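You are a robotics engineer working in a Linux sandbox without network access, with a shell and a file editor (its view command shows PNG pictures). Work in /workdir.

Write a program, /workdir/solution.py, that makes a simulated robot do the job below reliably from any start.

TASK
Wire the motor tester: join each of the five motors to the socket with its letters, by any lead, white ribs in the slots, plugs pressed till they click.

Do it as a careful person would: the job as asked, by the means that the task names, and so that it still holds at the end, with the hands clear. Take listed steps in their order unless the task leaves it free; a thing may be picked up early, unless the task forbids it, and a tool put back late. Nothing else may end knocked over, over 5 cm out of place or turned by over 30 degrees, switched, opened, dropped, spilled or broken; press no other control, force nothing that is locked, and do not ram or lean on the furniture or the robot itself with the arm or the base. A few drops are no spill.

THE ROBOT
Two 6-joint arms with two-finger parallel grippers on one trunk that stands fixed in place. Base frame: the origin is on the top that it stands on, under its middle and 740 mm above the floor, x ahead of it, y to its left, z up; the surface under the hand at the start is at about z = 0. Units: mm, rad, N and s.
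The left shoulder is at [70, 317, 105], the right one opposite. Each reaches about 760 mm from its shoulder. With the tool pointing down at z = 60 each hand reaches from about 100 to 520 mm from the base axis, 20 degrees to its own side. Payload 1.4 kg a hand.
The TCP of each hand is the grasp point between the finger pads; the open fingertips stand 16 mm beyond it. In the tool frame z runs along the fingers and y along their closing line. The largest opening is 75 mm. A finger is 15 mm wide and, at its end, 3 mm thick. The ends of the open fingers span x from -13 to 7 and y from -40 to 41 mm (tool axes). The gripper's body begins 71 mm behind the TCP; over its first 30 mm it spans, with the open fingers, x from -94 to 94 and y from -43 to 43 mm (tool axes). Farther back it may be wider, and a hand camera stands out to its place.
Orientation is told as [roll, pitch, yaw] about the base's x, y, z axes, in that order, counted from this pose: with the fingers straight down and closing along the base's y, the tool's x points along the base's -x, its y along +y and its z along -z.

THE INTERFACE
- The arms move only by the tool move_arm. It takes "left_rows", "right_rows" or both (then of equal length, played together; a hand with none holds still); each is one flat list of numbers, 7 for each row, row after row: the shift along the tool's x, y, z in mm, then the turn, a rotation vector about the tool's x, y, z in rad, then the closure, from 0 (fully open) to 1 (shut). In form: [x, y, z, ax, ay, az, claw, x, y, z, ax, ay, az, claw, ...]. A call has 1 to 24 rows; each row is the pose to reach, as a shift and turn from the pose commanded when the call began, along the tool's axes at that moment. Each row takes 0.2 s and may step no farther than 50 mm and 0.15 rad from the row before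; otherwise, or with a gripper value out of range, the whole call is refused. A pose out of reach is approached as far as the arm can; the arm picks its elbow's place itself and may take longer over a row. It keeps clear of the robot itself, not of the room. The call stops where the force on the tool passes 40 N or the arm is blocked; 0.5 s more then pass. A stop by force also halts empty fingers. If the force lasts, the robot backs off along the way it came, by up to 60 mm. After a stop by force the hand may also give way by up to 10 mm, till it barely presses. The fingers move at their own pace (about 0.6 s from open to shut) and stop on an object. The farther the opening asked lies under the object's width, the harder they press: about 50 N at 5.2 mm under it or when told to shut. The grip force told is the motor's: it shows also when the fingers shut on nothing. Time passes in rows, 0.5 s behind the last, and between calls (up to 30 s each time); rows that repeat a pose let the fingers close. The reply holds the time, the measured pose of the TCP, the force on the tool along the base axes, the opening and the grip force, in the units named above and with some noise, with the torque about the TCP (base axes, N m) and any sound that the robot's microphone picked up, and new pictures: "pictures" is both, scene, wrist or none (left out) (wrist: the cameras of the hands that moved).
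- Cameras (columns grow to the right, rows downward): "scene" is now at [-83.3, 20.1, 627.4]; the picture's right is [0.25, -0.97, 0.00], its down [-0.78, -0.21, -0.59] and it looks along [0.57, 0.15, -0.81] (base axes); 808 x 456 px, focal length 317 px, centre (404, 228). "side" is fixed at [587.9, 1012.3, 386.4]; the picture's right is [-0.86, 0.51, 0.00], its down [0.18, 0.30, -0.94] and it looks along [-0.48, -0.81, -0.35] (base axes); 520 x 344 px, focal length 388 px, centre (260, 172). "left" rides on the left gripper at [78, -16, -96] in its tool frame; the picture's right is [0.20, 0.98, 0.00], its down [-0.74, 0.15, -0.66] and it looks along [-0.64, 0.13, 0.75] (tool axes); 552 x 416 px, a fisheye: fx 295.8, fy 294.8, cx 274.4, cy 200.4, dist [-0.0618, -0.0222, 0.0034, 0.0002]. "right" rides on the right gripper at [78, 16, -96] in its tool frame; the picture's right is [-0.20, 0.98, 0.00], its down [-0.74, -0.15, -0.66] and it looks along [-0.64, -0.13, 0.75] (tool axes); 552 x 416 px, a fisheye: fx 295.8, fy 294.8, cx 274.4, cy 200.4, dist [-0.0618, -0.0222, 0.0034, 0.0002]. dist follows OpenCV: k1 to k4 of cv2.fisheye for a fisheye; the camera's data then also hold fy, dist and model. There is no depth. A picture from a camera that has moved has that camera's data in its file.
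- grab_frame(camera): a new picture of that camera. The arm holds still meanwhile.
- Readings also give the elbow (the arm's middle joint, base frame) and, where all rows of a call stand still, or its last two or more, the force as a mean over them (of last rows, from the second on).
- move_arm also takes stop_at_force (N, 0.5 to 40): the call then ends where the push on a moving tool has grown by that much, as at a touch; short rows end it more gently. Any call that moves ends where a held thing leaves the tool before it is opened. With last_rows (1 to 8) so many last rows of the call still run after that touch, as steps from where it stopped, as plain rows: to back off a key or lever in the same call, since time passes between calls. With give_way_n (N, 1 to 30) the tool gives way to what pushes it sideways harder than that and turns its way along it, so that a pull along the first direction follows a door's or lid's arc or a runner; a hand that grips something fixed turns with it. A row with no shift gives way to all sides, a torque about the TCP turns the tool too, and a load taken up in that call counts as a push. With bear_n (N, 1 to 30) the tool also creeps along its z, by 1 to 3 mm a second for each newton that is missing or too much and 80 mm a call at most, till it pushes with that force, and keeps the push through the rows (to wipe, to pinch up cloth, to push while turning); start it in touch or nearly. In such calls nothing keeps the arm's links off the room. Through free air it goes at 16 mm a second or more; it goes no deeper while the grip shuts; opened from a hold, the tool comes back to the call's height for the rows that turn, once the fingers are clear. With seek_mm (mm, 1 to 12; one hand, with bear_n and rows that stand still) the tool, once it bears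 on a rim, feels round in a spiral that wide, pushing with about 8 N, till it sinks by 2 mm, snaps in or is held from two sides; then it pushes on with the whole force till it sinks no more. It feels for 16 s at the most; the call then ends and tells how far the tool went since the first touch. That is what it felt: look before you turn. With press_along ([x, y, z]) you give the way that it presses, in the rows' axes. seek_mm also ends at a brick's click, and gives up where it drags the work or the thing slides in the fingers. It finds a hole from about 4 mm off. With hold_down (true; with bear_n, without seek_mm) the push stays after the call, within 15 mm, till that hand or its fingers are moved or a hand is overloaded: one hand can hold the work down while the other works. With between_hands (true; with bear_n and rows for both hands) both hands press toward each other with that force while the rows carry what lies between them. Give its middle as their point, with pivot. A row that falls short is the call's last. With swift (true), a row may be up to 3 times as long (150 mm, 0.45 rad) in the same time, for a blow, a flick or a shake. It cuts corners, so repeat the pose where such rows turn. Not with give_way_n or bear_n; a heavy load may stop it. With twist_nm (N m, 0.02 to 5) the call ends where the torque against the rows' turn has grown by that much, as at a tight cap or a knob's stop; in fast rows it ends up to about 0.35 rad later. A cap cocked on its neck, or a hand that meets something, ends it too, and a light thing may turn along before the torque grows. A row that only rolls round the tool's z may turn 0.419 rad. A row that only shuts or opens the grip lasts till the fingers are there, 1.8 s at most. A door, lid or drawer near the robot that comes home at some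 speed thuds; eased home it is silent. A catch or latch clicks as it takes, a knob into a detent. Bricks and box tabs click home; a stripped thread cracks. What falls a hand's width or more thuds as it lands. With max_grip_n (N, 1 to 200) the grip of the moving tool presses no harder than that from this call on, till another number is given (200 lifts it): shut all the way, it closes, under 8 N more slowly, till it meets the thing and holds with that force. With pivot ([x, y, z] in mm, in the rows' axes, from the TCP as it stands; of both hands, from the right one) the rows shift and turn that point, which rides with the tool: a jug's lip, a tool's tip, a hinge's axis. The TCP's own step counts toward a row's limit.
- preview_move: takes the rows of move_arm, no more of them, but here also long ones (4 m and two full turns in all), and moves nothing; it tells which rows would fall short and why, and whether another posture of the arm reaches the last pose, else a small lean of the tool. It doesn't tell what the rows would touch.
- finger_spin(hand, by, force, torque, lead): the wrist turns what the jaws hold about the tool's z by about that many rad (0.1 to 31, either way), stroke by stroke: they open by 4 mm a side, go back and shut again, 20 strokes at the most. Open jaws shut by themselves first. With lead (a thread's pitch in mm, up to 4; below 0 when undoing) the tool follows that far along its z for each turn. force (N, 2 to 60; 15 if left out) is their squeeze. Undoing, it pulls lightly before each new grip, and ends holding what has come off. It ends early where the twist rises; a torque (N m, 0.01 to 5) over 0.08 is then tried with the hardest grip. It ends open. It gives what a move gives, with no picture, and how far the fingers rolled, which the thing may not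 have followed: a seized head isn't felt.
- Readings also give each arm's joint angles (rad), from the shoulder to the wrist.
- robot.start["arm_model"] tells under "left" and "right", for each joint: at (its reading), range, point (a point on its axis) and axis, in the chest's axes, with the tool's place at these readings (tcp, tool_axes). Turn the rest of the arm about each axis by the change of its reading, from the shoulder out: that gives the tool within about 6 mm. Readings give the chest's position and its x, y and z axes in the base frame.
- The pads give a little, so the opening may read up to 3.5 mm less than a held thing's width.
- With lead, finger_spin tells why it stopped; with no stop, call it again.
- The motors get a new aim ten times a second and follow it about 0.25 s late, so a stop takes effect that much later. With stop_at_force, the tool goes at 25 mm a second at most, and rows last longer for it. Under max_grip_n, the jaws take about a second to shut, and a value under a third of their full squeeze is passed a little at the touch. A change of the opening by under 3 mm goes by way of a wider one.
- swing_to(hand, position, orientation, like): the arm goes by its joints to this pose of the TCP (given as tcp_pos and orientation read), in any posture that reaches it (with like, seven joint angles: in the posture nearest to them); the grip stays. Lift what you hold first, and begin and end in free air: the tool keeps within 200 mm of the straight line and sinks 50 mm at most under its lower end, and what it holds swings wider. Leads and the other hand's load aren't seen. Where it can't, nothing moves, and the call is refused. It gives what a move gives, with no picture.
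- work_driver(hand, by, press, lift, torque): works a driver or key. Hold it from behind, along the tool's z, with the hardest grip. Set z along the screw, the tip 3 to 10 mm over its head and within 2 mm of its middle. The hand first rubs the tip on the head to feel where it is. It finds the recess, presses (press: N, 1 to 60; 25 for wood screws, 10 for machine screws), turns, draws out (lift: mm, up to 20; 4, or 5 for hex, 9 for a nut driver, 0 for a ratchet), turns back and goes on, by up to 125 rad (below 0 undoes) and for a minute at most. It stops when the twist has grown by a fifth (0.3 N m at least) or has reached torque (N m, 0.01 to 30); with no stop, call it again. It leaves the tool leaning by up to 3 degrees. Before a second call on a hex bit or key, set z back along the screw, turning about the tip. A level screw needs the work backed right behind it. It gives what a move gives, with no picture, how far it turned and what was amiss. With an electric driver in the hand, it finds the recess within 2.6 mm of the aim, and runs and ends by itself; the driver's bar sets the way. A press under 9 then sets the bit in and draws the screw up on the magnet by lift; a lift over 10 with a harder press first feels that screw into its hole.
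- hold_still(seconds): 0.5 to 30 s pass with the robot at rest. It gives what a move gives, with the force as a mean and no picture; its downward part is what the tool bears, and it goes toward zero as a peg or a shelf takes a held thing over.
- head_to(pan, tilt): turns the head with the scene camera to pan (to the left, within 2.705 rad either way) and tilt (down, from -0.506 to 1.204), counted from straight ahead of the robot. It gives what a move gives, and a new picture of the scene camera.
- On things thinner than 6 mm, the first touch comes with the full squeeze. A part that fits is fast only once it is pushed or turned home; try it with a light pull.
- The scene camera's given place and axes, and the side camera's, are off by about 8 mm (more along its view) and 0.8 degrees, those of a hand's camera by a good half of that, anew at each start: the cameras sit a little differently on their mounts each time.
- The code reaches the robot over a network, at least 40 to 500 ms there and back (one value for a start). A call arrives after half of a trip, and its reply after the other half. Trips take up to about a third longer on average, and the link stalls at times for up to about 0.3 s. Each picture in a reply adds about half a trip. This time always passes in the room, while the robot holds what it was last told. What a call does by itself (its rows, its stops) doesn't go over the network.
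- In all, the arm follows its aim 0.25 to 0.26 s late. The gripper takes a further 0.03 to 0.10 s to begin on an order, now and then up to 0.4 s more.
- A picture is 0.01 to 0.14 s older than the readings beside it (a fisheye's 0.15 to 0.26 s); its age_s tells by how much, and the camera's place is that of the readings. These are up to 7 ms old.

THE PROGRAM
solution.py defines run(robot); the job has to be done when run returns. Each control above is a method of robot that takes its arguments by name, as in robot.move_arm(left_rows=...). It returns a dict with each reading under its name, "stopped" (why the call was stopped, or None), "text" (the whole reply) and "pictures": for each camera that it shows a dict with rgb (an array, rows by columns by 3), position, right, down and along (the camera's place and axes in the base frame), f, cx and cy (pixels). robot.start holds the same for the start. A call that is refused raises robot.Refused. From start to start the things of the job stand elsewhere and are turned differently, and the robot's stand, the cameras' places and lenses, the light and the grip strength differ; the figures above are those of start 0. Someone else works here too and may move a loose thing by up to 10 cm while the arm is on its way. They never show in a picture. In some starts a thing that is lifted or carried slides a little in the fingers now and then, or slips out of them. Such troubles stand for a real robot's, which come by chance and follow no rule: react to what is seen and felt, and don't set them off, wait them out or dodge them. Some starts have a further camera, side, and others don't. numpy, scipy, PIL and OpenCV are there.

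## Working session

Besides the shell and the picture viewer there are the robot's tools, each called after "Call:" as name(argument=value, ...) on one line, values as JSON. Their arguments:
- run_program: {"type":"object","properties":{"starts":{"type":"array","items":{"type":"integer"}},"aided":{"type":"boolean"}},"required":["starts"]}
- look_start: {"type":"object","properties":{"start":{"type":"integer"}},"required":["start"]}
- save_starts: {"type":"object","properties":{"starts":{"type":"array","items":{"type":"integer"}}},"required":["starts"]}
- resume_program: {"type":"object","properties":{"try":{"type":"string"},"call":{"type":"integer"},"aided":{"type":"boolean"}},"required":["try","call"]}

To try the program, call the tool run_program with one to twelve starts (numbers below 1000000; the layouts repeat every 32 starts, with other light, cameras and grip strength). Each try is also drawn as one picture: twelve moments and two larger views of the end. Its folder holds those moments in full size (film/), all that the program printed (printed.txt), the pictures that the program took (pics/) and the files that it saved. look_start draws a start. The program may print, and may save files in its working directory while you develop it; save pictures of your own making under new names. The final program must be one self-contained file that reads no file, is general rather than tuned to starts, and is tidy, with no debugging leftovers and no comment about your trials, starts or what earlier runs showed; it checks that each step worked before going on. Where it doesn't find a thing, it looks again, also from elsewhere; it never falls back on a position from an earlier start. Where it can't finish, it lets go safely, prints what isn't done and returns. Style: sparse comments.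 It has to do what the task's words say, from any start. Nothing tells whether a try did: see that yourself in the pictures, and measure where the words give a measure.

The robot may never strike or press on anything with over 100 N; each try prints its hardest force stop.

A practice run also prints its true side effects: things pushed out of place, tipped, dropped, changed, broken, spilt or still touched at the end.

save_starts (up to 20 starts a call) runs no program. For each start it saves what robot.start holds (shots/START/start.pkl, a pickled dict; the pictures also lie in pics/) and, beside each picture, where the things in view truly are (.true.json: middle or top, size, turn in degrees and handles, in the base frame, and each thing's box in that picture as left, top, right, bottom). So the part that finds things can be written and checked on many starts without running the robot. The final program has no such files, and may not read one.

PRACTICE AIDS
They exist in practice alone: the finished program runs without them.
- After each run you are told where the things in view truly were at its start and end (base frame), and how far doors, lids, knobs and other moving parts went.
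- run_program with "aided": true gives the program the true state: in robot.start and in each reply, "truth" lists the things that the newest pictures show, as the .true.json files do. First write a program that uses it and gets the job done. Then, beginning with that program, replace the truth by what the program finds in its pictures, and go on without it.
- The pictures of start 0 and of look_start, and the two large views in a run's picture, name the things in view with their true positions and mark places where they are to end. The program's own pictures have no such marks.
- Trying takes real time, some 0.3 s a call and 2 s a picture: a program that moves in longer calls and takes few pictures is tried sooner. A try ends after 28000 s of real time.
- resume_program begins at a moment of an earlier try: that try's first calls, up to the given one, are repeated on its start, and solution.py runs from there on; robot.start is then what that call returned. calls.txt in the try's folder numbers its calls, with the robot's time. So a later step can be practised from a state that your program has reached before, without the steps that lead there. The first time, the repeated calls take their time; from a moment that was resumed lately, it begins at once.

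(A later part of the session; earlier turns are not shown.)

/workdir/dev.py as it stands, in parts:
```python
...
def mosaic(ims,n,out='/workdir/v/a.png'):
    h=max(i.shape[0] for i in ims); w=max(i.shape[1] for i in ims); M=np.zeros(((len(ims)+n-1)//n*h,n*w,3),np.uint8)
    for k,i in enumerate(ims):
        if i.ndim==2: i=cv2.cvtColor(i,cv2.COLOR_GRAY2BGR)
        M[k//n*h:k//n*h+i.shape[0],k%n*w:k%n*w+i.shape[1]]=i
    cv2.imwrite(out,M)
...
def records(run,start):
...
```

Call:
run_program(starts=[7,30,15,0,22,1,4,8,9,11,12,13], aided=true)

```text
start 7: the program ran to its end; ended at 1300 s after 516 calls; force stops 0; side effects: none; picture: runs/037_start7/film.png
truly, at the start (base frame, mm): red-plugged lead middle [91.0, 650.0, 3.0]; red lead plug middle [125.0, 548.0, 6.0], turned 30.0 degrees; red lead plug middle [163.0, 570.0, 6.0], turned 30.0 degrees; blue-plugged lead middle [250.0, 677.0, 5.0]; blue lead plug middle [219.0, 570.0, 6.0], turned -6.0 degrees; blue lead plug middle [251.0, 576.0, 7.0], turned -16.0 degrees; green-plugged lead middle [274.0, 681.0, 4.0]; green lead plug middle [309.0, 580.0, 6.0], turned 30.0 degrees; green lead plug middle [348.0, 601.0, 6.0], turned 33.0 degrees; yellow-plugged lead middle [175.0, -31.0, 3.0]; yellow lead plug middle [114.0, 59.0, 6.0], turned -158.0 degrees; yellow lead plug middle [155.0, 76.0, 6.0], turned -158.0 degrees; orange-plugged lead middle [321.0, -24.0, 3.0]; orange lead plug middle [349.0, 81.0, 6.0], turned 153.0 degrees; orange lead plug middle [388.0, 61.0, 6.0], turned 153.0 degrees; wiring chart middle [517.0, 393.0, 133.0], turned -82.0 degrees
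truly, at the end (base frame, mm): red-plugged lead middle [299.0, 424.0, 77.0]; red lead plug middle [192.0, 420.0, 48.0], turned -90.0 degrees; red lead plug middle [302.0, 390.0, 69.0], turned -90.0 degrees; blue-plugged lead middle [256.0, 289.0, 67.0]; blue lead plug middle [192.0, 370.0, 49.0], turned -90.0 degrees; blue lead plug middle [303.0, 250.0, 70.0], turned -90.0 degrees; green-plugged lead middle [296.0, 376.0, 93.0]; green lead plug middle [302.0, 460.0, 69.0], turned -90.0 degrees; green lead plug middle [192.0, 320.0, 48.0], turned -89.0 degrees; yellow-plugged lead middle [229.0, 299.0, 68.0]; yellow lead plug middle [302.0, 320.0, 70.0], turned -89.0 degrees; yellow lead plug middle [192.0, 220.0, 49.0], turned -92.0 degrees; orange-plugged lead middle [259.0, 187.0, 58.0]; orange lead plug middle [192.0, 270.0, 48.0], turned -90.0 degrees; orange lead plug middle [302.0, 180.0, 69.0], turned -90.0 degrees; ring gear middle [240.0, -215.0, 14.0], turned -90.0 degrees
open []
seated 10 t 1299.4

start 30: the program ran to its end; ended at 1360 s after 512 calls; force stops 0; side effects: none; picture: runs/037_start30/film.png
truly, at the start (base frame, mm): red-plugged lead middle [131.0, 580.0, 3.0]; red lead plug middle [98.0, 477.0, 6.0], turned -6.0 degrees; red lead plug middle [142.0, 472.0, 6.0], turned -6.0 degrees; blue-plugged lead middle [197.0, 646.0, 3.0]; blue lead plug middle [218.0, 539.0, 6.0], turned 22.0 degrees; blue lead plug middle [258.0, 556.0, 6.0], turned 22.0 degrees; green-plugged lead middle [360.0, 647.0, 3.0]; green lead plug middle [324.0, 545.0, 6.0], turned -8.0 degrees; green lead plug middle [367.0, 539.0, 6.0], turned -8.0 degrees; yellow-plugged lead middle [115.0, 2.0, 3.0]; yellow lead plug middle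 [145.0, 107.0, 6.0], turned 152.0 degrees; yellow lead plug middle [184.0, 86.0, 6.0], turned 153.0 degrees; orange-plugged lead middle [322.0, -39.0, 3.0]; orange lead plug middle [319.0, 69.0, 6.0], turned 169.0 degrees; orange lead plug middle [363.0, 61.0, 6.0], turned 169.0 degrees; ring gear middle [290.0, -215.0, 14.0], turned -90.0 degrees
truly, at the end (base frame, mm): red-plugged lead middle [300.0, 391.0, 77.0]; red lead plug middle [242.0, 320.0, 48.0], turned -88.0 degrees; red lead plug middle [352.0, 460.0, 69.0], turned -90.0 degrees; blue-plugged lead middle [337.0, 336.0, 74.0]; blue lead plug middle [242.0, 370.0, 48.0], turned -90.0 degrees; blue lead plug middle [353.0, 250.0, 70.0], turned -90.0 degrees; green-plugged lead middle [332.0, 449.0, 71.0]; green lead plug middle [242.0, 420.0, 48.0], turned -90.0 degrees; green lead plug middle [352.0, 390.0, 69.0], turned -89.0 degrees; yellow-plugged lead middle [403.0, 139.0, 47.0]; yellow lead plug middle [327.0, 28.0, 8.0], turned -25.0 degrees; yellow lead plug middle [352.0, 180.0, 69.0], turned -91.0 degrees; orange-plugged lead middle [339.0, 241.0, 69.0]; orange lead plug middle [242.0, 220.0, 48.0], turned -91.0 degrees; orange lead plug middle [352.0, 320.0, 69.0], turned -91.0 degrees; ring gear middle [290.0, -215.0, 14.0], turned -90.0 degrees
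seated 9 t 1359.4

start 15: the program ran to its end; ended at 1112 s after 435 calls; force stops 0; side effects: none; picture: runs/037_start15/film.png
truly, at the start (base frame, mm): red-plugged lead middle [44.0, 527.0, 3.0]; red lead plug middle [13.0, 424.0, 6.0], turned -5.0 degrees; red lead plug middle [57.0, 420.0, 6.0], turned -5.0 degrees; blue-plugged lead middle [180.0, 553.0, 3.0]; blue lead plug middle [157.0, 447.0, 6.0], turned -4.0 degrees; blue lead plug middle [198.0, 447.0, 6.0], turned -1.0 degrees; green-plugged lead middle [253.0, 556.0, 3.0]; green lead plug middle [240.0, 452.0, 6.0], turned 5.0 degrees; green lead plug middle [281.0, 449.0, 6.0], turned 5.0 degrees; yellow-plugged lead middle [197.0, -160.0, 3.0]; yellow lead plug middle [137.0, -70.0, 6.0], turned -158.0 degrees; yellow lead plug middle [178.0, -53.0, 6.0], turned -158.0 degrees; orange-plugged lead middle [296.0, -104.0, 3.0]; orange lead plug middle [229.0, -19.0, 6.0], turned -153.0 degrees; orange lead plug middle [268.0, 1.0, 6.0], turned -153.0 degrees; ring gear middle [240.0, -315.0, 14.0], turned -90.0 degrees
truly, at the end (base frame, mm): red-plugged lead middle [252.0, 296.0, 76.0]; red lead plug middle [192.0, 220.0, 49.0], turned -87.0 degrees; red lead plug middle [302.0, 360.0, 69.0], turned -89.0 degrees; blue-plugged lead middle [262.0, 314.0, 48.0]; blue lead plug middle [192.0, 320.0, 48.0], turned -88.0 degrees; blue lead plug middle [302.0, 290.0, 69.0], turned -90.0 degrees; green-plugged lead middle [285.0, 234.0, 72.0]; green lead plug middle [192.0, 270.0, 48.0], turned -90.0 degrees; green lead plug middle [302.0, 150.0, 69.0], turned -90.0 degrees; yellow-plugged lead middle [246.0, 81.0, 83.0]; yellow lead plug middle [192.0, 170.0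, 48.0], turned -90.0 degrees; yellow lead plug middle [302.0, 80.0, 70.0], turned -87.0 degrees; orange-plugged lead middle [284.0, 137.0, 79.0]; orange lead plug middle [192.0, 120.0, 49.0], turned -91.0 degrees; orange lead plug middle [302.0, 220.0, 69.0], turned -91.0 degrees; ring gear middle [240.0, -315.0, 14.0], turned -90.0 degrees
open []
seated 10 t 1111.3

start 0: the program ran to its end; ended at 1314 s after 474 calls; force stops 0; side effects: none; picture: runs/037_start0/film.png
truly, at the start (base frame, mm): red-plugged lead middle [182.0, 601.0, 3.0]; red lead plug middle [186.0, 494.0, 6.0], turned 14.0 degrees; red lead plug middle [229.0, 504.0, 6.0], turned 14.0 degrees; blue-plugged lead middle [299.0, 609.0, 3.0]; blue lead plug middle [278.0, 503.0, 6.0], turned 0.0 degrees; blue lead plug middle [322.0, 503.0, 6.0], turned 0.0 degrees; green-plugged lead middle [399.0, 597.0, 3.0]; green lead plug middle [386.0, 489.0, 6.0], turned 5.0 degrees; green lead plug middle [430.0, 493.0, 6.0], turned 5.0 degrees; yellow-plugged lead middle [126.0, 26.0, 3.0]; yellow lead plug middle [103.0, 132.0, 6.0], turned -179.0 degrees; yellow lead plug middle [147.0, 132.0, 6.0], turned -179.0 degrees; orange-plugged lead middle [343.0, -84.0, 3.0]; orange lead plug middle [336.0, 24.0, 6.0], turned 172.0 degrees; orange lead plug middle [380.0, 18.0, 6.0], turned 172.0 degrees; ring gear middle [290.0, -265.0, 14.0], turned -90.0 degrees
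truly, at the end (base frame, mm): red-plugged lead middle [346.0, 431.0, 48.0]; red lead plug middle [322.0, 482.0, 9.0], turned -3.0 degrees; red lead plug middle [352.0, 410.0, 69.0], turned -91.0 degrees; blue-plugged lead middle [340.0, 282.0, 76.0]; blue lead plug middle [242.0, 320.0, 48.0], turned -89.0 degrees; blue lead plug middle [352.0, 200.0, 69.0], turned -90.0 degrees; green-plugged lead middle [396.0, 593.0, 3.0]; green lead plug middle [395.0, 484.0, 6.0], turned 12.0 degrees; green lead plug middle [430.0, 493.0, 6.0], turned 4.0 degrees; yellow-plugged lead middle [126.0, 26.0, 3.0]; yellow lead plug middle [103.0, 132.0, 6.0], turned -179.0 degrees; yellow lead plug middle [147.0, 133.0, 6.0], turned -179.0 degrees; orange-plugged lead middle [340.0, 190.0, 70.0]; orange lead plug middle [242.0, 170.0, 48.0], turned -91.0 degrees; orange lead plug middle [352.0, 270.0, 69.0], turned -90.0 degrees; ring gear middle [290.0, -265.0, 14.0], turned -90.0 degrees
seated 5 t 1313.7

start 22: the program ran to its end; ended at 1215 s after 410 calls; force stops 0; side effects: none; picture: runs/037_start22/film.png
truly, at the start (base frame, mm): red-plugged lead middle [37.0, 526.0, 3.0]; red lead plug middle [81.0, 427.0, 6.0], turned 36.0 degrees; red lead plug middle [116.0, 452.0, 6.0], turned 36.0 degrees; blue-plugged lead middle [270.0, 604.0, 3.0]; blue lead plug middle [263.0, 497.0, 6.0], turned 8.0 degrees; blue lead plug middle [307.0, 503.0, 6.0], turned 8.0 degrees; green-plugged lead middle [475.0, 603.0, 3.0]; green lead plug middle [457.0, 496.0, 6.0], turned 2.0 degrees; green lead plug middle [501.0, 498.0, 6.0], turned 2.0 degrees; yellow-plugged lead middle [161.0, -61.0, 3.0]; yellow lead plug middle [166.0, 47.0, 6.0], turned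 165.0 degrees; yellow lead plug middle [208.0, 36.0, 6.0], turned 165.0 degrees; orange-plugged lead middle [295.0, -95.0, 3.0]; orange lead plug middle [292.0, 13.0, 6.0], turned 170.0 degrees; orange lead plug middle [335.0, 6.0, 6.0], turned 170.0 degrees; ring gear middle [290.0, -265.0, 14.0], turned -90.0 degrees
truly, at the end (base frame, mm): red-plugged lead middle [342.0, 388.0, 81.0]; red lead plug middle [242.0, 370.0, 48.0], turned -90.0 degrees; red lead plug middle [352.0, 340.0, 70.0], turned -90.0 degrees; blue-plugged lead middle [339.0, 285.0, 79.0]; blue lead plug middle [242.0, 320.0, 49.0], turned -89.0 degrees; blue lead plug middle [352.0, 200.0, 69.0], turned -90.0 degrees; green-plugged lead middle [304.0, 323.0, 71.0]; green lead plug middle [352.0, 410.0, 69.0], turned -90.0 degrees; green lead plug middle [242.0, 270.0, 48.0], turned -90.0 degrees; yellow-plugged lead middle [319.0, 141.0, 61.0]; yellow lead plug middle [242.0, 220.0, 48.0], turned -90.0 degrees; yellow lead plug middle [352.0, 130.0, 69.0], turned -90.0 degrees; orange-plugged lead middle [340.0, 195.0, 63.0]; orange lead plug middle [242.0, 170.0, 48.0], turned -90.0 degrees; orange lead plug middle [352.0, 270.0, 69.0], turned -91.0 degrees; ring gear middle [290.0, -265.0, 14.0], turned -90.0 degrees
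open []
seated 10 t 1213.4

start 1: the program ran to its end; ended at 1325 s after 427 calls; force stops 0; side effects: none; picture: runs/037_start1/film.png
truly, at the start (base frame, mm): red-plugged lead middle [229.0, 604.0, 3.0]; red lead plug middle [185.0, 516.0, 6.0], turned -32.0 degrees; red lead plug middle [223.0, 493.0, 6.0], turned -32.0 degrees; blue-plugged lead middle [281.0, 654.0, 3.0]; blue lead plug middle [251.0, 550.0, 6.0], turned -5.0 degrees; blue lead plug middle [294.0, 546.0, 6.0], turned -5.0 degrees; green-plugged lead middle [385.0, 628.0, 3.0]; green lead plug middle [360.0, 523.0, 6.0], turned -2.0 degrees; green lead plug middle [404.0, 522.0, 6.0], turned -2.0 degrees; yellow-plugged lead middle [135.0, 48.0, 3.0]; yellow lead plug middle [85.0, 144.0, 6.0], turned -164.0 degrees; yellow lead plug middle [127.0, 156.0, 6.0], turned -164.0 degrees; orange-plugged lead middle [297.0, -102.0, 3.0]; orange lead plug middle [317.0, 5.0, 6.0], turned 158.0 degrees; orange lead plug middle [358.0, -12.0, 6.0], turned 158.0 degrees; ring gear middle [290.0, -265.0, 14.0], turned -90.0 degrees
truly, at the end (base frame, mm): red-plugged lead middle [319.0, 404.0, 65.0]; red lead plug middle [242.0, 370.0, 48.0], turned -90.0 degrees; red lead plug middle [352.0, 340.0, 69.0], turned -90.0 degrees; blue-plugged lead middle [337.0, 285.0, 75.0]; blue lead plug middle [242.0, 320.0, 48.0], turned -90.0 degrees; blue lead plug middle [352.0, 200.0, 69.0], turned -89.0 degrees; green-plugged lead middle [289.0, 382.0, 91.0]; green lead plug middle [242.0, 270.0, 48.0], turned -90.0 degrees; green lead plug middle [352.0, 409.0, 70.0], turned -91.0 degrees; yellow-plugged lead middle [374.0, 80.0, 64.0]; yellow lead plug middle [316.0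, -46.0, 8.0], turned 152.0 degrees; yellow lead plug middle [352.0, 130.0, 69.0], turned -90.0 degrees; orange-plugged lead middle [327.0, 196.0, 74.0]; orange lead plug middle [242.0, 170.0, 48.0], turned -90.0 degrees; orange lead plug middle [352.0, 270.0, 69.0], turned -90.0 degrees; ring gear middle [290.0, -265.0, 14.0], turned -90.0 degrees
seated 9 t 1322.9

start 4: the program ran to its end; ended at 1116 s after 429 calls; force stops 0; side effects: none; picture: runs/037_start4/film.png
truly, at the start (base frame, mm): red-plugged lead middle [153.0, 595.0, 3.0]; red lead plug middle [140.0, 487.0, 6.0], turned 5.0 degrees; red lead plug middle [183.0, 491.0, 6.0], turned 5.0 degrees; blue-plugged lead middle [280.0, 627.0, 3.0]; blue lead plug middle [228.0, 532.0, 6.0], turned -17.0 degrees; blue lead plug middle [270.0, 520.0, 6.0], turned -17.0 degrees; green-plugged lead middle [416.0, 626.0, 3.0]; green lead plug middle [379.0, 525.0, 6.0], turned -9.0 degrees; green lead plug middle [423.0, 518.0, 6.0], turned -9.0 degrees; yellow-plugged lead middle [46.0, -63.0, 3.0]; yellow lead plug middle [74.0, 42.0, 6.0], turned 154.0 degrees; yellow lead plug middle [113.0, 22.0, 6.0], turned 154.0 degrees; orange-plugged lead middle [223.0, -99.0, 3.0]; orange lead plug middle [210.0, 9.0, 6.0], turned 175.0 degrees; orange lead plug middle [254.0, 5.0, 6.0], turned 175.0 degrees; ring gear middle [240.0, -265.0, 14.0], turned -90.0 degrees
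truly, at the end (base frame, mm): red-plugged lead middle [288.0, 371.0, 60.0]; red lead plug middle [192.0, 370.0, 48.0], turned -90.0 degrees; red lead plug middle [302.0, 340.0, 69.0], turned -90.0 degrees; blue-plugged lead middle [290.0, 283.0, 74.0]; blue lead plug middle [192.0, 320.0, 48.0], turned -90.0 degrees; blue lead plug middle [302.0, 200.0, 69.0], turned -90.0 degrees; green-plugged lead middle [272.0, 333.0, 73.0]; green lead plug middle [192.0, 270.0, 48.0], turned -90.0 degrees; green lead plug middle [302.0, 410.0, 69.0], turned -91.0 degrees; yellow-plugged lead middle [253.0, 132.0, 72.0]; yellow lead plug middle [192.0, 220.0, 48.0], turned -91.0 degrees; yellow lead plug middle [302.0, 130.0, 69.0], turned -91.0 degrees; orange-plugged lead middle [292.0, 195.0, 69.0]; orange lead plug middle [192.0, 170.0, 48.0], turned -91.0 degrees; orange lead plug middle [302.0, 270.0, 69.0], turned -90.0 degrees; ring gear middle [240.0, -265.0, 14.0], turned -90.0 degrees
open []
seated 10 t 1115.8

start 8: the program ran to its end; ended at 1343 s after 508 calls; force stops 0; side effects: none; picture: runs/037_start8/film.png
truly, at the start (base frame, mm): red-plugged lead middle [156.0, 587.0, 3.0]; red lead plug middle [138.0, 480.0, 6.0], turned 2.0 degrees; red lead plug middle [182.0, 482.0, 6.0], turned 2.0 degrees; blue-plugged lead middle [333.0, 633.0, 4.0]; blue lead plug middle [278.0, 539.0, 6.0], turned -17.0 degrees; blue lead plug middle [320.0, 526.0, 6.0], turned -18.0 degrees; green-plugged lead middle [379.0, 616.0, 4.0]; green lead plug middle [373.0, 510.0, 6.0], turned 8.0 degrees; green lead plug middle [416.0, 512.0, 6.0], turned 10.0 degrees; yellow-plugged lead middle [120.0, 39.0, 3.0]; yellow lead plug middle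 [73.0, 136.0, 6.0], turned -166.0 degrees; yellow lead plug middle [116.0, 147.0, 6.0], turned -166.0 degrees; orange-plugged lead middle [330.0, -71.0, 3.0]; orange lead plug middle [309.0, 35.0, 6.0], turned 180.0 degrees; orange lead plug middle [353.0, 34.0, 6.0], turned 180.0 degrees; ring gear middle [290.0, -265.0, 14.0], turned -90.0 degrees
truly, at the end (base frame, mm): red-plugged lead middle [340.0, 398.0, 68.0]; red lead plug middle [242.0, 370.0, 49.0], turned -89.0 degrees; red lead plug middle [352.0, 340.0, 69.0], turned -90.0 degrees; blue-plugged lead middle [339.0, 284.0, 76.0]; blue lead plug middle [242.0, 320.0, 49.0], turned -89.0 degrees; blue lead plug middle [352.0, 200.0, 69.0], turned -90.0 degrees; green-plugged lead middle [336.0, 473.0, 46.0]; green lead plug middle [352.0, 410.0, 69.0], turned -90.0 degrees; green lead plug middle [251.0, 488.0, 13.0], turned -133.0 degrees; yellow-plugged lead middle [120.0, 39.0, 3.0]; yellow lead plug middle [73.0, 136.0, 6.0], turned -166.0 degrees; yellow lead plug middle [116.0, 147.0, 6.0], turned -166.0 degrees; orange-plugged lead middle [342.0, 194.0, 70.0]; orange lead plug middle [242.0, 170.0, 48.0], turned -91.0 degrees; orange lead plug middle [352.0, 270.0, 69.0], turned -91.0 degrees; ring gear middle [290.0, -265.0, 14.0], turned -90.0 degrees
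seated 7 t 1343.0

start 9: the program ran to its end; ended at 1333 s after 529 calls; force stops 0; side effects: none; picture: runs/037_start9/film.png
truly, at the start (base frame, mm): red-plugged lead middle [133.0, 528.0, 3.0]; red lead plug middle [77.0, 436.0, 6.0], turned -19.0 degrees; red lead plug middle [118.0, 421.0, 6.0], turned -19.0 degrees; blue-plugged lead middle [223.0, 607.0, 3.0]; blue lead plug middle [244.0, 501.0, 6.0], turned 23.0 degrees; blue lead plug middle [285.0, 518.0, 6.0], turned 23.0 degrees; green-plugged lead middle [392.0, 638.0, 3.0]; green lead plug middle [362.0, 534.0, 6.0], turned -5.0 degrees; green lead plug middle [406.0, 530.0, 6.0], turned -5.0 degrees; yellow-plugged lead middle [103.0, 20.0, 3.0]; yellow lead plug middle [83.0, 127.0, 6.0], turned 179.0 degrees; yellow lead plug middle [127.0, 126.0, 6.0], turned 179.0 degrees; orange-plugged lead middle [379.0, -62.0, 3.0]; orange lead plug middle [364.0, 45.0, 6.0], turned 176.0 degrees; orange lead plug middle [408.0, 42.0, 6.0], turned 176.0 degrees; ring gear middle [290.0, -265.0, 14.0], turned -90.0 degrees
truly, at the end (base frame, mm): red-plugged lead middle [281.0, 386.0, 92.0]; red lead plug middle [242.0, 270.0, 48.0], turned -90.0 degrees; red lead plug middle [352.0, 410.0, 69.0], turned -89.0 degrees; blue-plugged lead middle [295.0, 250.0, 68.0]; blue lead plug middle [242.0, 320.0, 48.0], turned -91.0 degrees; blue lead plug middle [352.0, 200.0, 69.0], turned -91.0 degrees; green-plugged lead middle [348.0, 376.0, 87.0]; green lead plug middle [242.0, 370.0, 49.0], turned -90.0 degrees; green lead plug middle [352.0, 340.0, 70.0], turned -90.0 degrees; yellow-plugged lead middle [286.0, 114.0, 60.0]; yellow lead plug middle [263.0, 62.0, 11.0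], turned -77.0 degrees; yellow lead plug middle [352.0, 130.0, 69.0], turned -89.0 degrees; orange-plugged lead middle [338.0, 190.0, 68.0]; orange lead plug middle [242.0, 170.0, 48.0], turned -90.0 degrees; orange lead plug middle [352.0, 270.0, 69.0], turned -90.0 degrees; ring gear middle [290.0, -265.0, 14.0], turned -90.0 degrees
seated 9 t 1333.0

start 11: the program ran to its end; ended at 1039 s after 362 calls; force stops 0; side effects: none; picture: runs/037_start11/film.png
truly, at the start (base frame, mm): red-plugged lead middle [162.0, 540.0, 3.0]; red lead plug middle [102.0, 451.0, 6.0], turned -22.0 degrees; red lead plug middle [143.0, 434.0, 6.0], turned -22.0 degrees; blue-plugged lead middle [264.0, 597.0, 3.0]; blue lead plug middle [260.0, 489.0, 6.0], turned 10.0 degrees; blue lead plug middle [303.0, 496.0, 6.0], turned 10.0 degrees; green-plugged lead middle [414.0, 643.0, 3.0]; green lead plug middle [343.0, 561.0, 6.0], turned -29.0 degrees; green lead plug middle [382.0, 539.0, 6.0], turned -29.0 degrees; yellow-plugged lead middle [153.0, 53.0, 3.0]; yellow lead plug middle [76.0, 129.0, 6.0], turned -146.0 degrees; yellow lead plug middle [113.0, 153.0, 6.0], turned -146.0 degrees; orange-plugged lead middle [420.0, -73.0, 3.0]; orange lead plug middle [372.0, 25.0, 6.0], turned -166.0 degrees; orange lead plug middle [415.0, 36.0, 6.0], turned -166.0 degrees; ring gear middle [290.0, -265.0, 14.0], turned -90.0 degrees
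truly, at the end (base frame, mm): red-plugged lead middle [305.0, 375.0, 72.0]; red lead plug middle [242.0, 270.0, 48.0], turned -90.0 degrees; red lead plug middle [352.0, 410.0, 69.0], turned -90.0 degrees; blue-plugged lead middle [340.0, 282.0, 74.0]; blue lead plug middle [242.0, 320.0, 48.0], turned -89.0 degrees; blue lead plug middle [352.0, 200.0, 69.0], turned -90.0 degrees; green-plugged lead middle [337.0, 397.0, 72.0]; green lead plug middle [242.0, 370.0, 48.0], turned -90.0 degrees; green lead plug middle [352.0, 340.0, 69.0], turned -89.0 degrees; yellow-plugged lead middle [309.0, 131.0, 72.0]; yellow lead plug middle [242.0, 220.0, 48.0], turned -90.0 degrees; yellow lead plug middle [352.0, 130.0, 69.0], turned -90.0 degrees; orange-plugged lead middle [341.0, 194.0, 70.0]; orange lead plug middle [242.0, 170.0, 48.0], turned -91.0 degrees; orange lead plug middle [352.0, 270.0, 69.0], turned -90.0 degrees; ring gear middle [290.0, -265.0, 14.0], turned -90.0 degrees
open []
seated 10 t 1038.2

start 12: the program ran to its end; ended at 1073 s after 369 calls; force stops 0; side effects: none; picture: runs/037_start12/film.png
truly, at the start (base frame, mm): red-plugged lead middle [115.0, 573.0, 3.0]; red lead plug middle [153.0, 472.0, 6.0], turned 32.0 degrees; red lead plug middle [190.0, 496.0, 6.0], turned 32.0 degrees; blue-plugged lead middle [229.0, 608.0, 3.0]; blue lead plug middle [241.0, 501.0, 6.0], turned 18.0 degrees; blue lead plug middle [283.0, 515.0, 6.0], turned 18.0 degrees; green-plugged lead middle [396.0, 633.0, 3.0]; green lead plug middle [360.0, 531.0, 6.0], turned -8.0 degrees; green lead plug middle [403.0, 524.0, 6.0], turned -8.0 degrees; yellow-plugged lead middle [193.0, -50.0, 3.0]; yellow lead plug middle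 [195.0, 58.0, 6.0], turned 167.0 degrees; yellow lead plug middle [238.0, 49.0, 6.0], turned 167.0 degrees; orange-plugged lead middle [276.0, -58.0, 3.0]; orange lead plug middle [288.0, 49.0, 6.0], turned 162.0 degrees; orange lead plug middle [329.0, 36.0, 6.0], turned 162.0 degrees; ring gear middle [290.0, -265.0, 14.0], turned -90.0 degrees
truly, at the end (base frame, mm): red-plugged lead middle [348.0, 376.0, 82.0]; red lead plug middle [242.0, 370.0, 48.0], turned -90.0 degrees; red lead plug middle [352.0, 340.0, 69.0], turned -90.0 degrees; blue-plugged lead middle [337.0, 285.0, 76.0]; blue lead plug middle [242.0, 320.0, 48.0], turned -90.0 degrees; blue lead plug middle [352.0, 200.0, 69.0], turned -90.0 degrees; green-plugged lead middle [279.0, 381.0, 85.0]; green lead plug middle [242.0, 270.0, 49.0], turned -89.0 degrees; green lead plug middle [352.0, 410.0, 69.0], turned -89.0 degrees; yellow-plugged lead middle [311.0, 134.0, 70.0]; yellow lead plug middle [242.0, 220.0, 48.0], turned -91.0 degrees; yellow lead plug middle [352.0, 130.0, 69.0], turned -90.0 degrees; orange-plugged lead middle [339.0, 193.0, 67.0]; orange lead plug middle [242.0, 170.0, 49.0], turned -90.0 degrees; orange lead plug middle [352.0, 270.0, 69.0], turned -90.0 degrees; ring gear middle [290.0, -265.0, 14.0], turned -90.0 degrees
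open []
seated 10 t 1071.7

start 13: the program ran to its end; ended at 1309 s after 469 calls; force stops 0; side effects: none; picture: runs/037_start13/film.png
truly, at the start (base frame, mm): red-plugged lead middle [224.0, 618.0, 3.0]; red lead plug middle [166.0, 527.0, 6.0], turned -21.0 degrees; red lead plug middle [207.0, 511.0, 6.0], turned -21.0 degrees; blue-plugged lead middle [297.0, 615.0, 3.0]; blue lead plug middle [251.0, 518.0, 6.0], turned -14.0 degrees; blue lead plug middle [293.0, 507.0, 6.0], turned -14.0 degrees; green-plugged lead middle [387.0, 618.0, 3.0]; green lead plug middle [408.0, 512.0, 6.0], turned 23.0 degrees; green lead plug middle [449.0, 529.0, 6.0], turned 23.0 degrees; yellow-plugged lead middle [94.0, 28.0, 3.0]; yellow lead plug middle [71.0, 134.0, 6.0], turned -180.0 degrees; yellow lead plug middle [115.0, 134.0, 6.0], turned -180.0 degrees; orange-plugged lead middle [349.0, -68.0, 3.0]; orange lead plug middle [355.0, 41.0, 6.0], turned 165.0 degrees; orange lead plug middle [397.0, 29.0, 6.0], turned 165.0 degrees; ring gear middle [290.0, -265.0, 14.0], turned -90.0 degrees
truly, at the end (base frame, mm): red-plugged lead middle [342.0, 443.0, 31.0]; red lead plug middle [316.0, 430.0, 19.0], turned -79.0 degrees; red lead plug middle [372.0, 486.0, 8.0], turned 40.0 degrees; blue-plugged lead middle [340.0, 282.0, 76.0]; blue lead plug middle [242.0, 320.0, 48.0], turned -90.0 degrees; blue lead plug middle [352.0, 200.0, 69.0], turned -90.0 degrees; green-plugged lead middle [284.0, 376.0, 78.0]; green lead plug middle [242.0, 270.0, 48.0], turned -90.0 degrees; green lead plug middle [351.0, 410.0, 70.0], turned -89.0 degrees; yellow-plugged lead middle [94.0, 28.0, 3.0]; yellow lead plug middle [71.0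, 134.0, 6.0], turned -180.0 degrees; yellow lead plug middle [115.0, 134.0, 6.0], turned -180.0 degrees; orange-plugged lead middle [340.0, 192.0, 71.0]; orange lead plug middle [242.0, 170.0, 48.0], turned -91.0 degrees; orange lead plug middle [352.0, 270.0, 69.0], turned -90.0 degrees; ring gear middle [290.0, -265.0, 14.0], turned -90.0 degrees
seated 6 t 1308.3
```

```bash
cd /workdir; W=300 ./L 037 0 13
```

```text
### 0
b[] t29 c9 P2 G0.35 s90r0 s90<25 233 6 y0 t90> H16,12s90 wt10> H-4,22s4 thr[-85 255] H-4,22s3 m m l3.1 OK
b[m0] t101 c38 P1 G1.83 s70r1 s70<-19 207 9 y-102 t90>k20 H16,16s70r1 wt24> H-11,22s22r1 m l3.6 OK
b[m0 b1] t156 c61 P0 POP H-0,20s0 m l3.2 OK
o[] t191 c76 P2 G0.28 s85r0 s85<83 -252 6 y172 t90> H17,13s85 wt14> H-2,21s25 thr[-85 -255] H-2,22s26 m l3.8 OK
o[m4] t252 c98 P3 G0.66 s70r3 s70<-46 -264 8 y-57 t90>k-10 H14,15s70r3 wt17> H-7,20s3r3 m m l2.6 OK
o[m4 b4] t337 c129 P0 POP H1,19s6 m l3.7 OK
r[] t370 c143 P2 G0.59 s100r0 s100<-68 234 6 y14 t90> H16,9s100 wt8> H-2,20s0 thr[-85 255] H-3,21s0 m l3.3 OK
r[m0] t434 c168 P3 G2.18 s100r2 s100<-27 226 10 y42 t74> H17,4s100r2 wt22> H-4,21s15r2 lay [15.4 297.2 17.5] [.5 -.7 -.5] True laid [.1 -8 .2] T[-16 1 16] !! had to be turned over
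r[m0] t508 c192 P1<87 280 16 y49 t118> G1.89 s100r3 !! MOVED
r[m0] t533 c198 P0 POP H-4,18s0 thr[-85 235] H-3,18s1 m m m l3.4 OK
r[m0] t579 c215 P1 G1.72 s70r3 s70<29 249 8 y74 t90>k-20 H14,15s70r3 short 30.51946354931487 stopped in row 15 (left hand): the held thing left the tool [60.3 167.8 58.1] !! stopped in row 15 (left hand): the held thing left the tool
r[m0] t618 c229 P9 G0.7 s85r3 s90<86 210 30 y-61 t139> H10,10s90r3 m0.65#96 wt78> !! the fingers stand 2.8 mm apart
r[m0] t716 c259 P0 POP H-1,20s0 thr[-85 255] H-2,20s1 m m l3.1 OK
r[m0] t758 c275 P2 G0.63 s80r3 s70<53 203 11 y-60 t102> H17,16s70r3 wt22> t10 !! the fingers stand 6.4 mm apart
r[m0] t807 c293 P3 G1.6 s-5r1#112#113 s60<77 245 13 y145 t65> H15,13s60r1 wt34> H-2,21s31r1 wt55> H-8,22s38r1 wt69> H-9,19s40r1 !! is held the wrong way lay [-62.6 299.9 34.9] [-.6 .7 .4] False laid [-0 -1 -.7] T[-7 -0 16]
r[m0] t908 c327 P0 POP H1,18s0 thr[-70 285] H0,19s0 m m m l3.4 OK
r[m0] t950 c343 P3<42 233 10 y73 t75> G2.19 s70r2 !! MOVED
r[m0] t973 c349 P3 G3.66 s70r2 s95<41 210 11 y88 t83>k10 stalled 19.1 !! the fingers closed to 18.8 mm
r[m0] t1016 c365 P0 POP H-0,20s-4 thr[-120 225] H-1,19s-4 m m l3.1 OK
r[m0] t1055 c381 P3<25 212 9 y-3 t90> G6.66 s-90r1 unusable !! lies badly
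r[m0] t1073 c385 P0 POP H2,20s-1 thr[-30 280] H1,21s-1 m l2.5 OK
r[m0] t1115 c401 P3<64 218 10 y-20 t75> G5.74 s-65r0 unusable !! lies badly
r[m0] t1132 c405 P0 POP H-0,18s-1 thr[-100 270] H-0,19s1 m l3.2 OK
r[m0] t1175 c422 P3 G4.4 s85r3 s100<50 228 14 y90 t114>k20 !! something is in the way of the hand
r[m0] t1206 c433 P3<69 224 10 y-44 t90> G5.87 s-90r1 unusable !! lies badly
r[m0] t1217 c436 P0 POP H-4,19s6 thr[-85 255] H-4,18s6 m m l3.0 OK
r[m0] t1258 c452 P3<30 211 10 y-8 t90> G6.07 s-100r1 unusable !! lies badly
r[m0] t1271 c455 P0 POP H-1,18s1 thr[-85 235] H-2,18s1 m l3.1 OK
r[m0] t1309 c471 P0 END seated 5 t 1313.7
### 13
b[] t29 c9 P2 G0.19 s75r0 s75<-4 237 6 y-14 t90> H14,17s75 wt11> H-4,21s3 thr[-85 235] H-4,21s2 m l3.5 OK
b[m0] t91 c33 P1 G2.92 s90r1 s85<-25 236 10 y-111 t90>k20 H17,10s85r1 wt33> H-10,20s16r1 m m l2.8 OK
b[m0 b1] t150 c56 P0 POP H-2,19s1 m l3.5 OK
o[] t182 c69 P2 G0.21 s80r0 s80<100 -241 6 y165 t90> H15,15s80 wt14> H-8,24s18 thr[-85 -235] H-10,27s17 m m l2.9 OK
o[m4] t248 c94 P3 G0.68 s70r3 s70<-1 -290 8 y-31 t90>k-10 H13,14s70r3 wt20> H-7,20s0r3 m m m l3.7 OK
o[m4 b4] t333 c124 P0 POP H0,20s0 m l2.4 OK
r[] t366 c139 P2 G0.66 s95r0 s95<-90 241 6 y-21 t90> H15,10s95 wt10> H-3,20s-2 thr[-85 235] H-3,20s-2 m m l3.5 OK
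r[m0] t433 c165 P3 G1.74 s70r2 s70<48 334 8 y13 t84> H16,15s70r2 wt24> H-6,23s33r2 wt49> H-11,18s38r2 wt75> t-10 H-15,19s33r2 !! is held the wrong way lay [-5.9 323.8 37.6] [-.5 .8 .4] False laid [-.9 -.7 -1.1] T[-11 1 12]
r[m0] t531 c199 P3 G1.61 s70r2 s80<1 299 11 y94 t72> H13,10s80r2 wt25> H-10,24s17r2 lay [-35.8 275.4 17.5] [.6 -.6 -.5] True laid [-2.1 -8.1 3.2] T[-14 0 14] !! had to be turned over
r[m0] t601 c223 P1<29 259 10 y109 t90> G7.36 s-85r2 unusable !! lies badly
r[m0] t611 c225 P0 POP H-1,19s2 thr[-85 255] H-2,20s1 m m l3.5 OK
r[m0] t655 c241 P1<40 244 10 y111 t90> G7.73 s-80r1 unusable !! lies badly
r[m0] t660 c242 P0 POP H-1,20s1 thr[-70 285] H-2,20s0 m l2.8 OK
r[m0] t702 c259 P3<67 253 9 y144 t80> G2.09 s75r1 !! MOVED
r[m0] t731 c266 P3<67 253 9 y144 t80> G0.67 s75r3 !! MOVED
r[m0] t762 c275 P0 POP H-0,19s0 thr[-120 225] H-1,20s0 m l2.6 OK
r[m0] t800 c291 P3<67 250 10 y150 t75> G1.68 s85r1 !! MOVED
r[m0] t833 c299 P3 G2.34 s65r2 s65<68 250 9 y150 t78> H14,14s65r2 wt16> H2,20s3r2 lay [70.2 304.8 17.5] [.4 -.7 -.5] True laid [-1.2 -7.8 .8] T[-8 -1 16] !! had to be turned over
r[m0] t901 c322 P3 G0.94 s55r1 s65<73 267 12 y-122 t70> stalled 18.5 !! the fingers closed to 18.5 mm
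r[m0] t940 c335 P0 POP H0,19s-1 thr[-30 280] H-1,20s-1 m l3.2 OK
r[m0] t982 c352 P3 G1.6 s65r2 s65<35 248 14 y-115 t77> H11,13s65r2 wt14> H-4,20s-11r2 lay [-104.1 269 17.5] [.6 -.5 -.5] True laid [1 -9.6 3.2] T[-6 -0 16] !! had to be turned over
r[m0] t1048 c373 P3<-69 252 14 y-42 t81> G5.65 s-65r1 unusable !! lies badly
r[m0] t1064 c377 P0 POP H5,20s-2 thr[-100 270] H3,22s-3 m !! the fingers stand 6.9 mm apart
r[] t1103 c392 P1 G1.17 s50r0 s50<57 140 76 y-89> H6,13s50 short 46.10497269568307 stopped in row 14 (left hand): the held thing left the tool [66.3 181.5 54.3] !! stopped in row 14 (left hand): the held thing left the tool
r[] t1136 c405 P2<72 176 40 y39 t71> G0.73 s65r0#158 !! is not where it was
g[] t1156 c411 P2 G0.36 s75r0 s75<152 259 6 y23 t90> H12,17s75 wt14> H-8,20s13 thr[-85 235] H-10,22s13 m l3.8 OK
g[m0] t1227 c437 P1 G1.56 s85r1 s80<-15 250 10 y-127 t83>k10 H15,10s80r1 wt23> H-9,20s2r1 m l3.6 OK
y[] t1302 c466 P0 END seated 6 t 1308.3
```

```bash
cd /workdir && cat > at.py <<'E'
from dev import *
# at.py RUN start:time[:k] ... -> whole wrist pictures, the k-th snap at or after that time
ims=[]; cache={}
for a in sys.argv[2:]:
    s,t,*k=a.split(':'); R=cache.setdefault(s,None) or records(sys.argv[1],int(s)); cache[s]=R
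    i=next(i for i,d in enumerate(R) if d['clock']>=float(t))+int((k or [0])[0]); d=R[i]
    im=cv2.imread(d['pic']); im=(255*(im/255.)**.75).astype(np.uint8); cv2.putText(im,f"{s} #{i} t{d['clock']:.0f} {d['text']}",(4,16),0,.55,(0,0,255),2); ims.append(im[:340])
mosaic(ims,3 if len(ims)>4 else 2)
E
python3 at.py 037 0:376 0:435 0:435:2 0:509 0:580 0:1056 13:370 13:434 13:602
```

```text
(no output)
```

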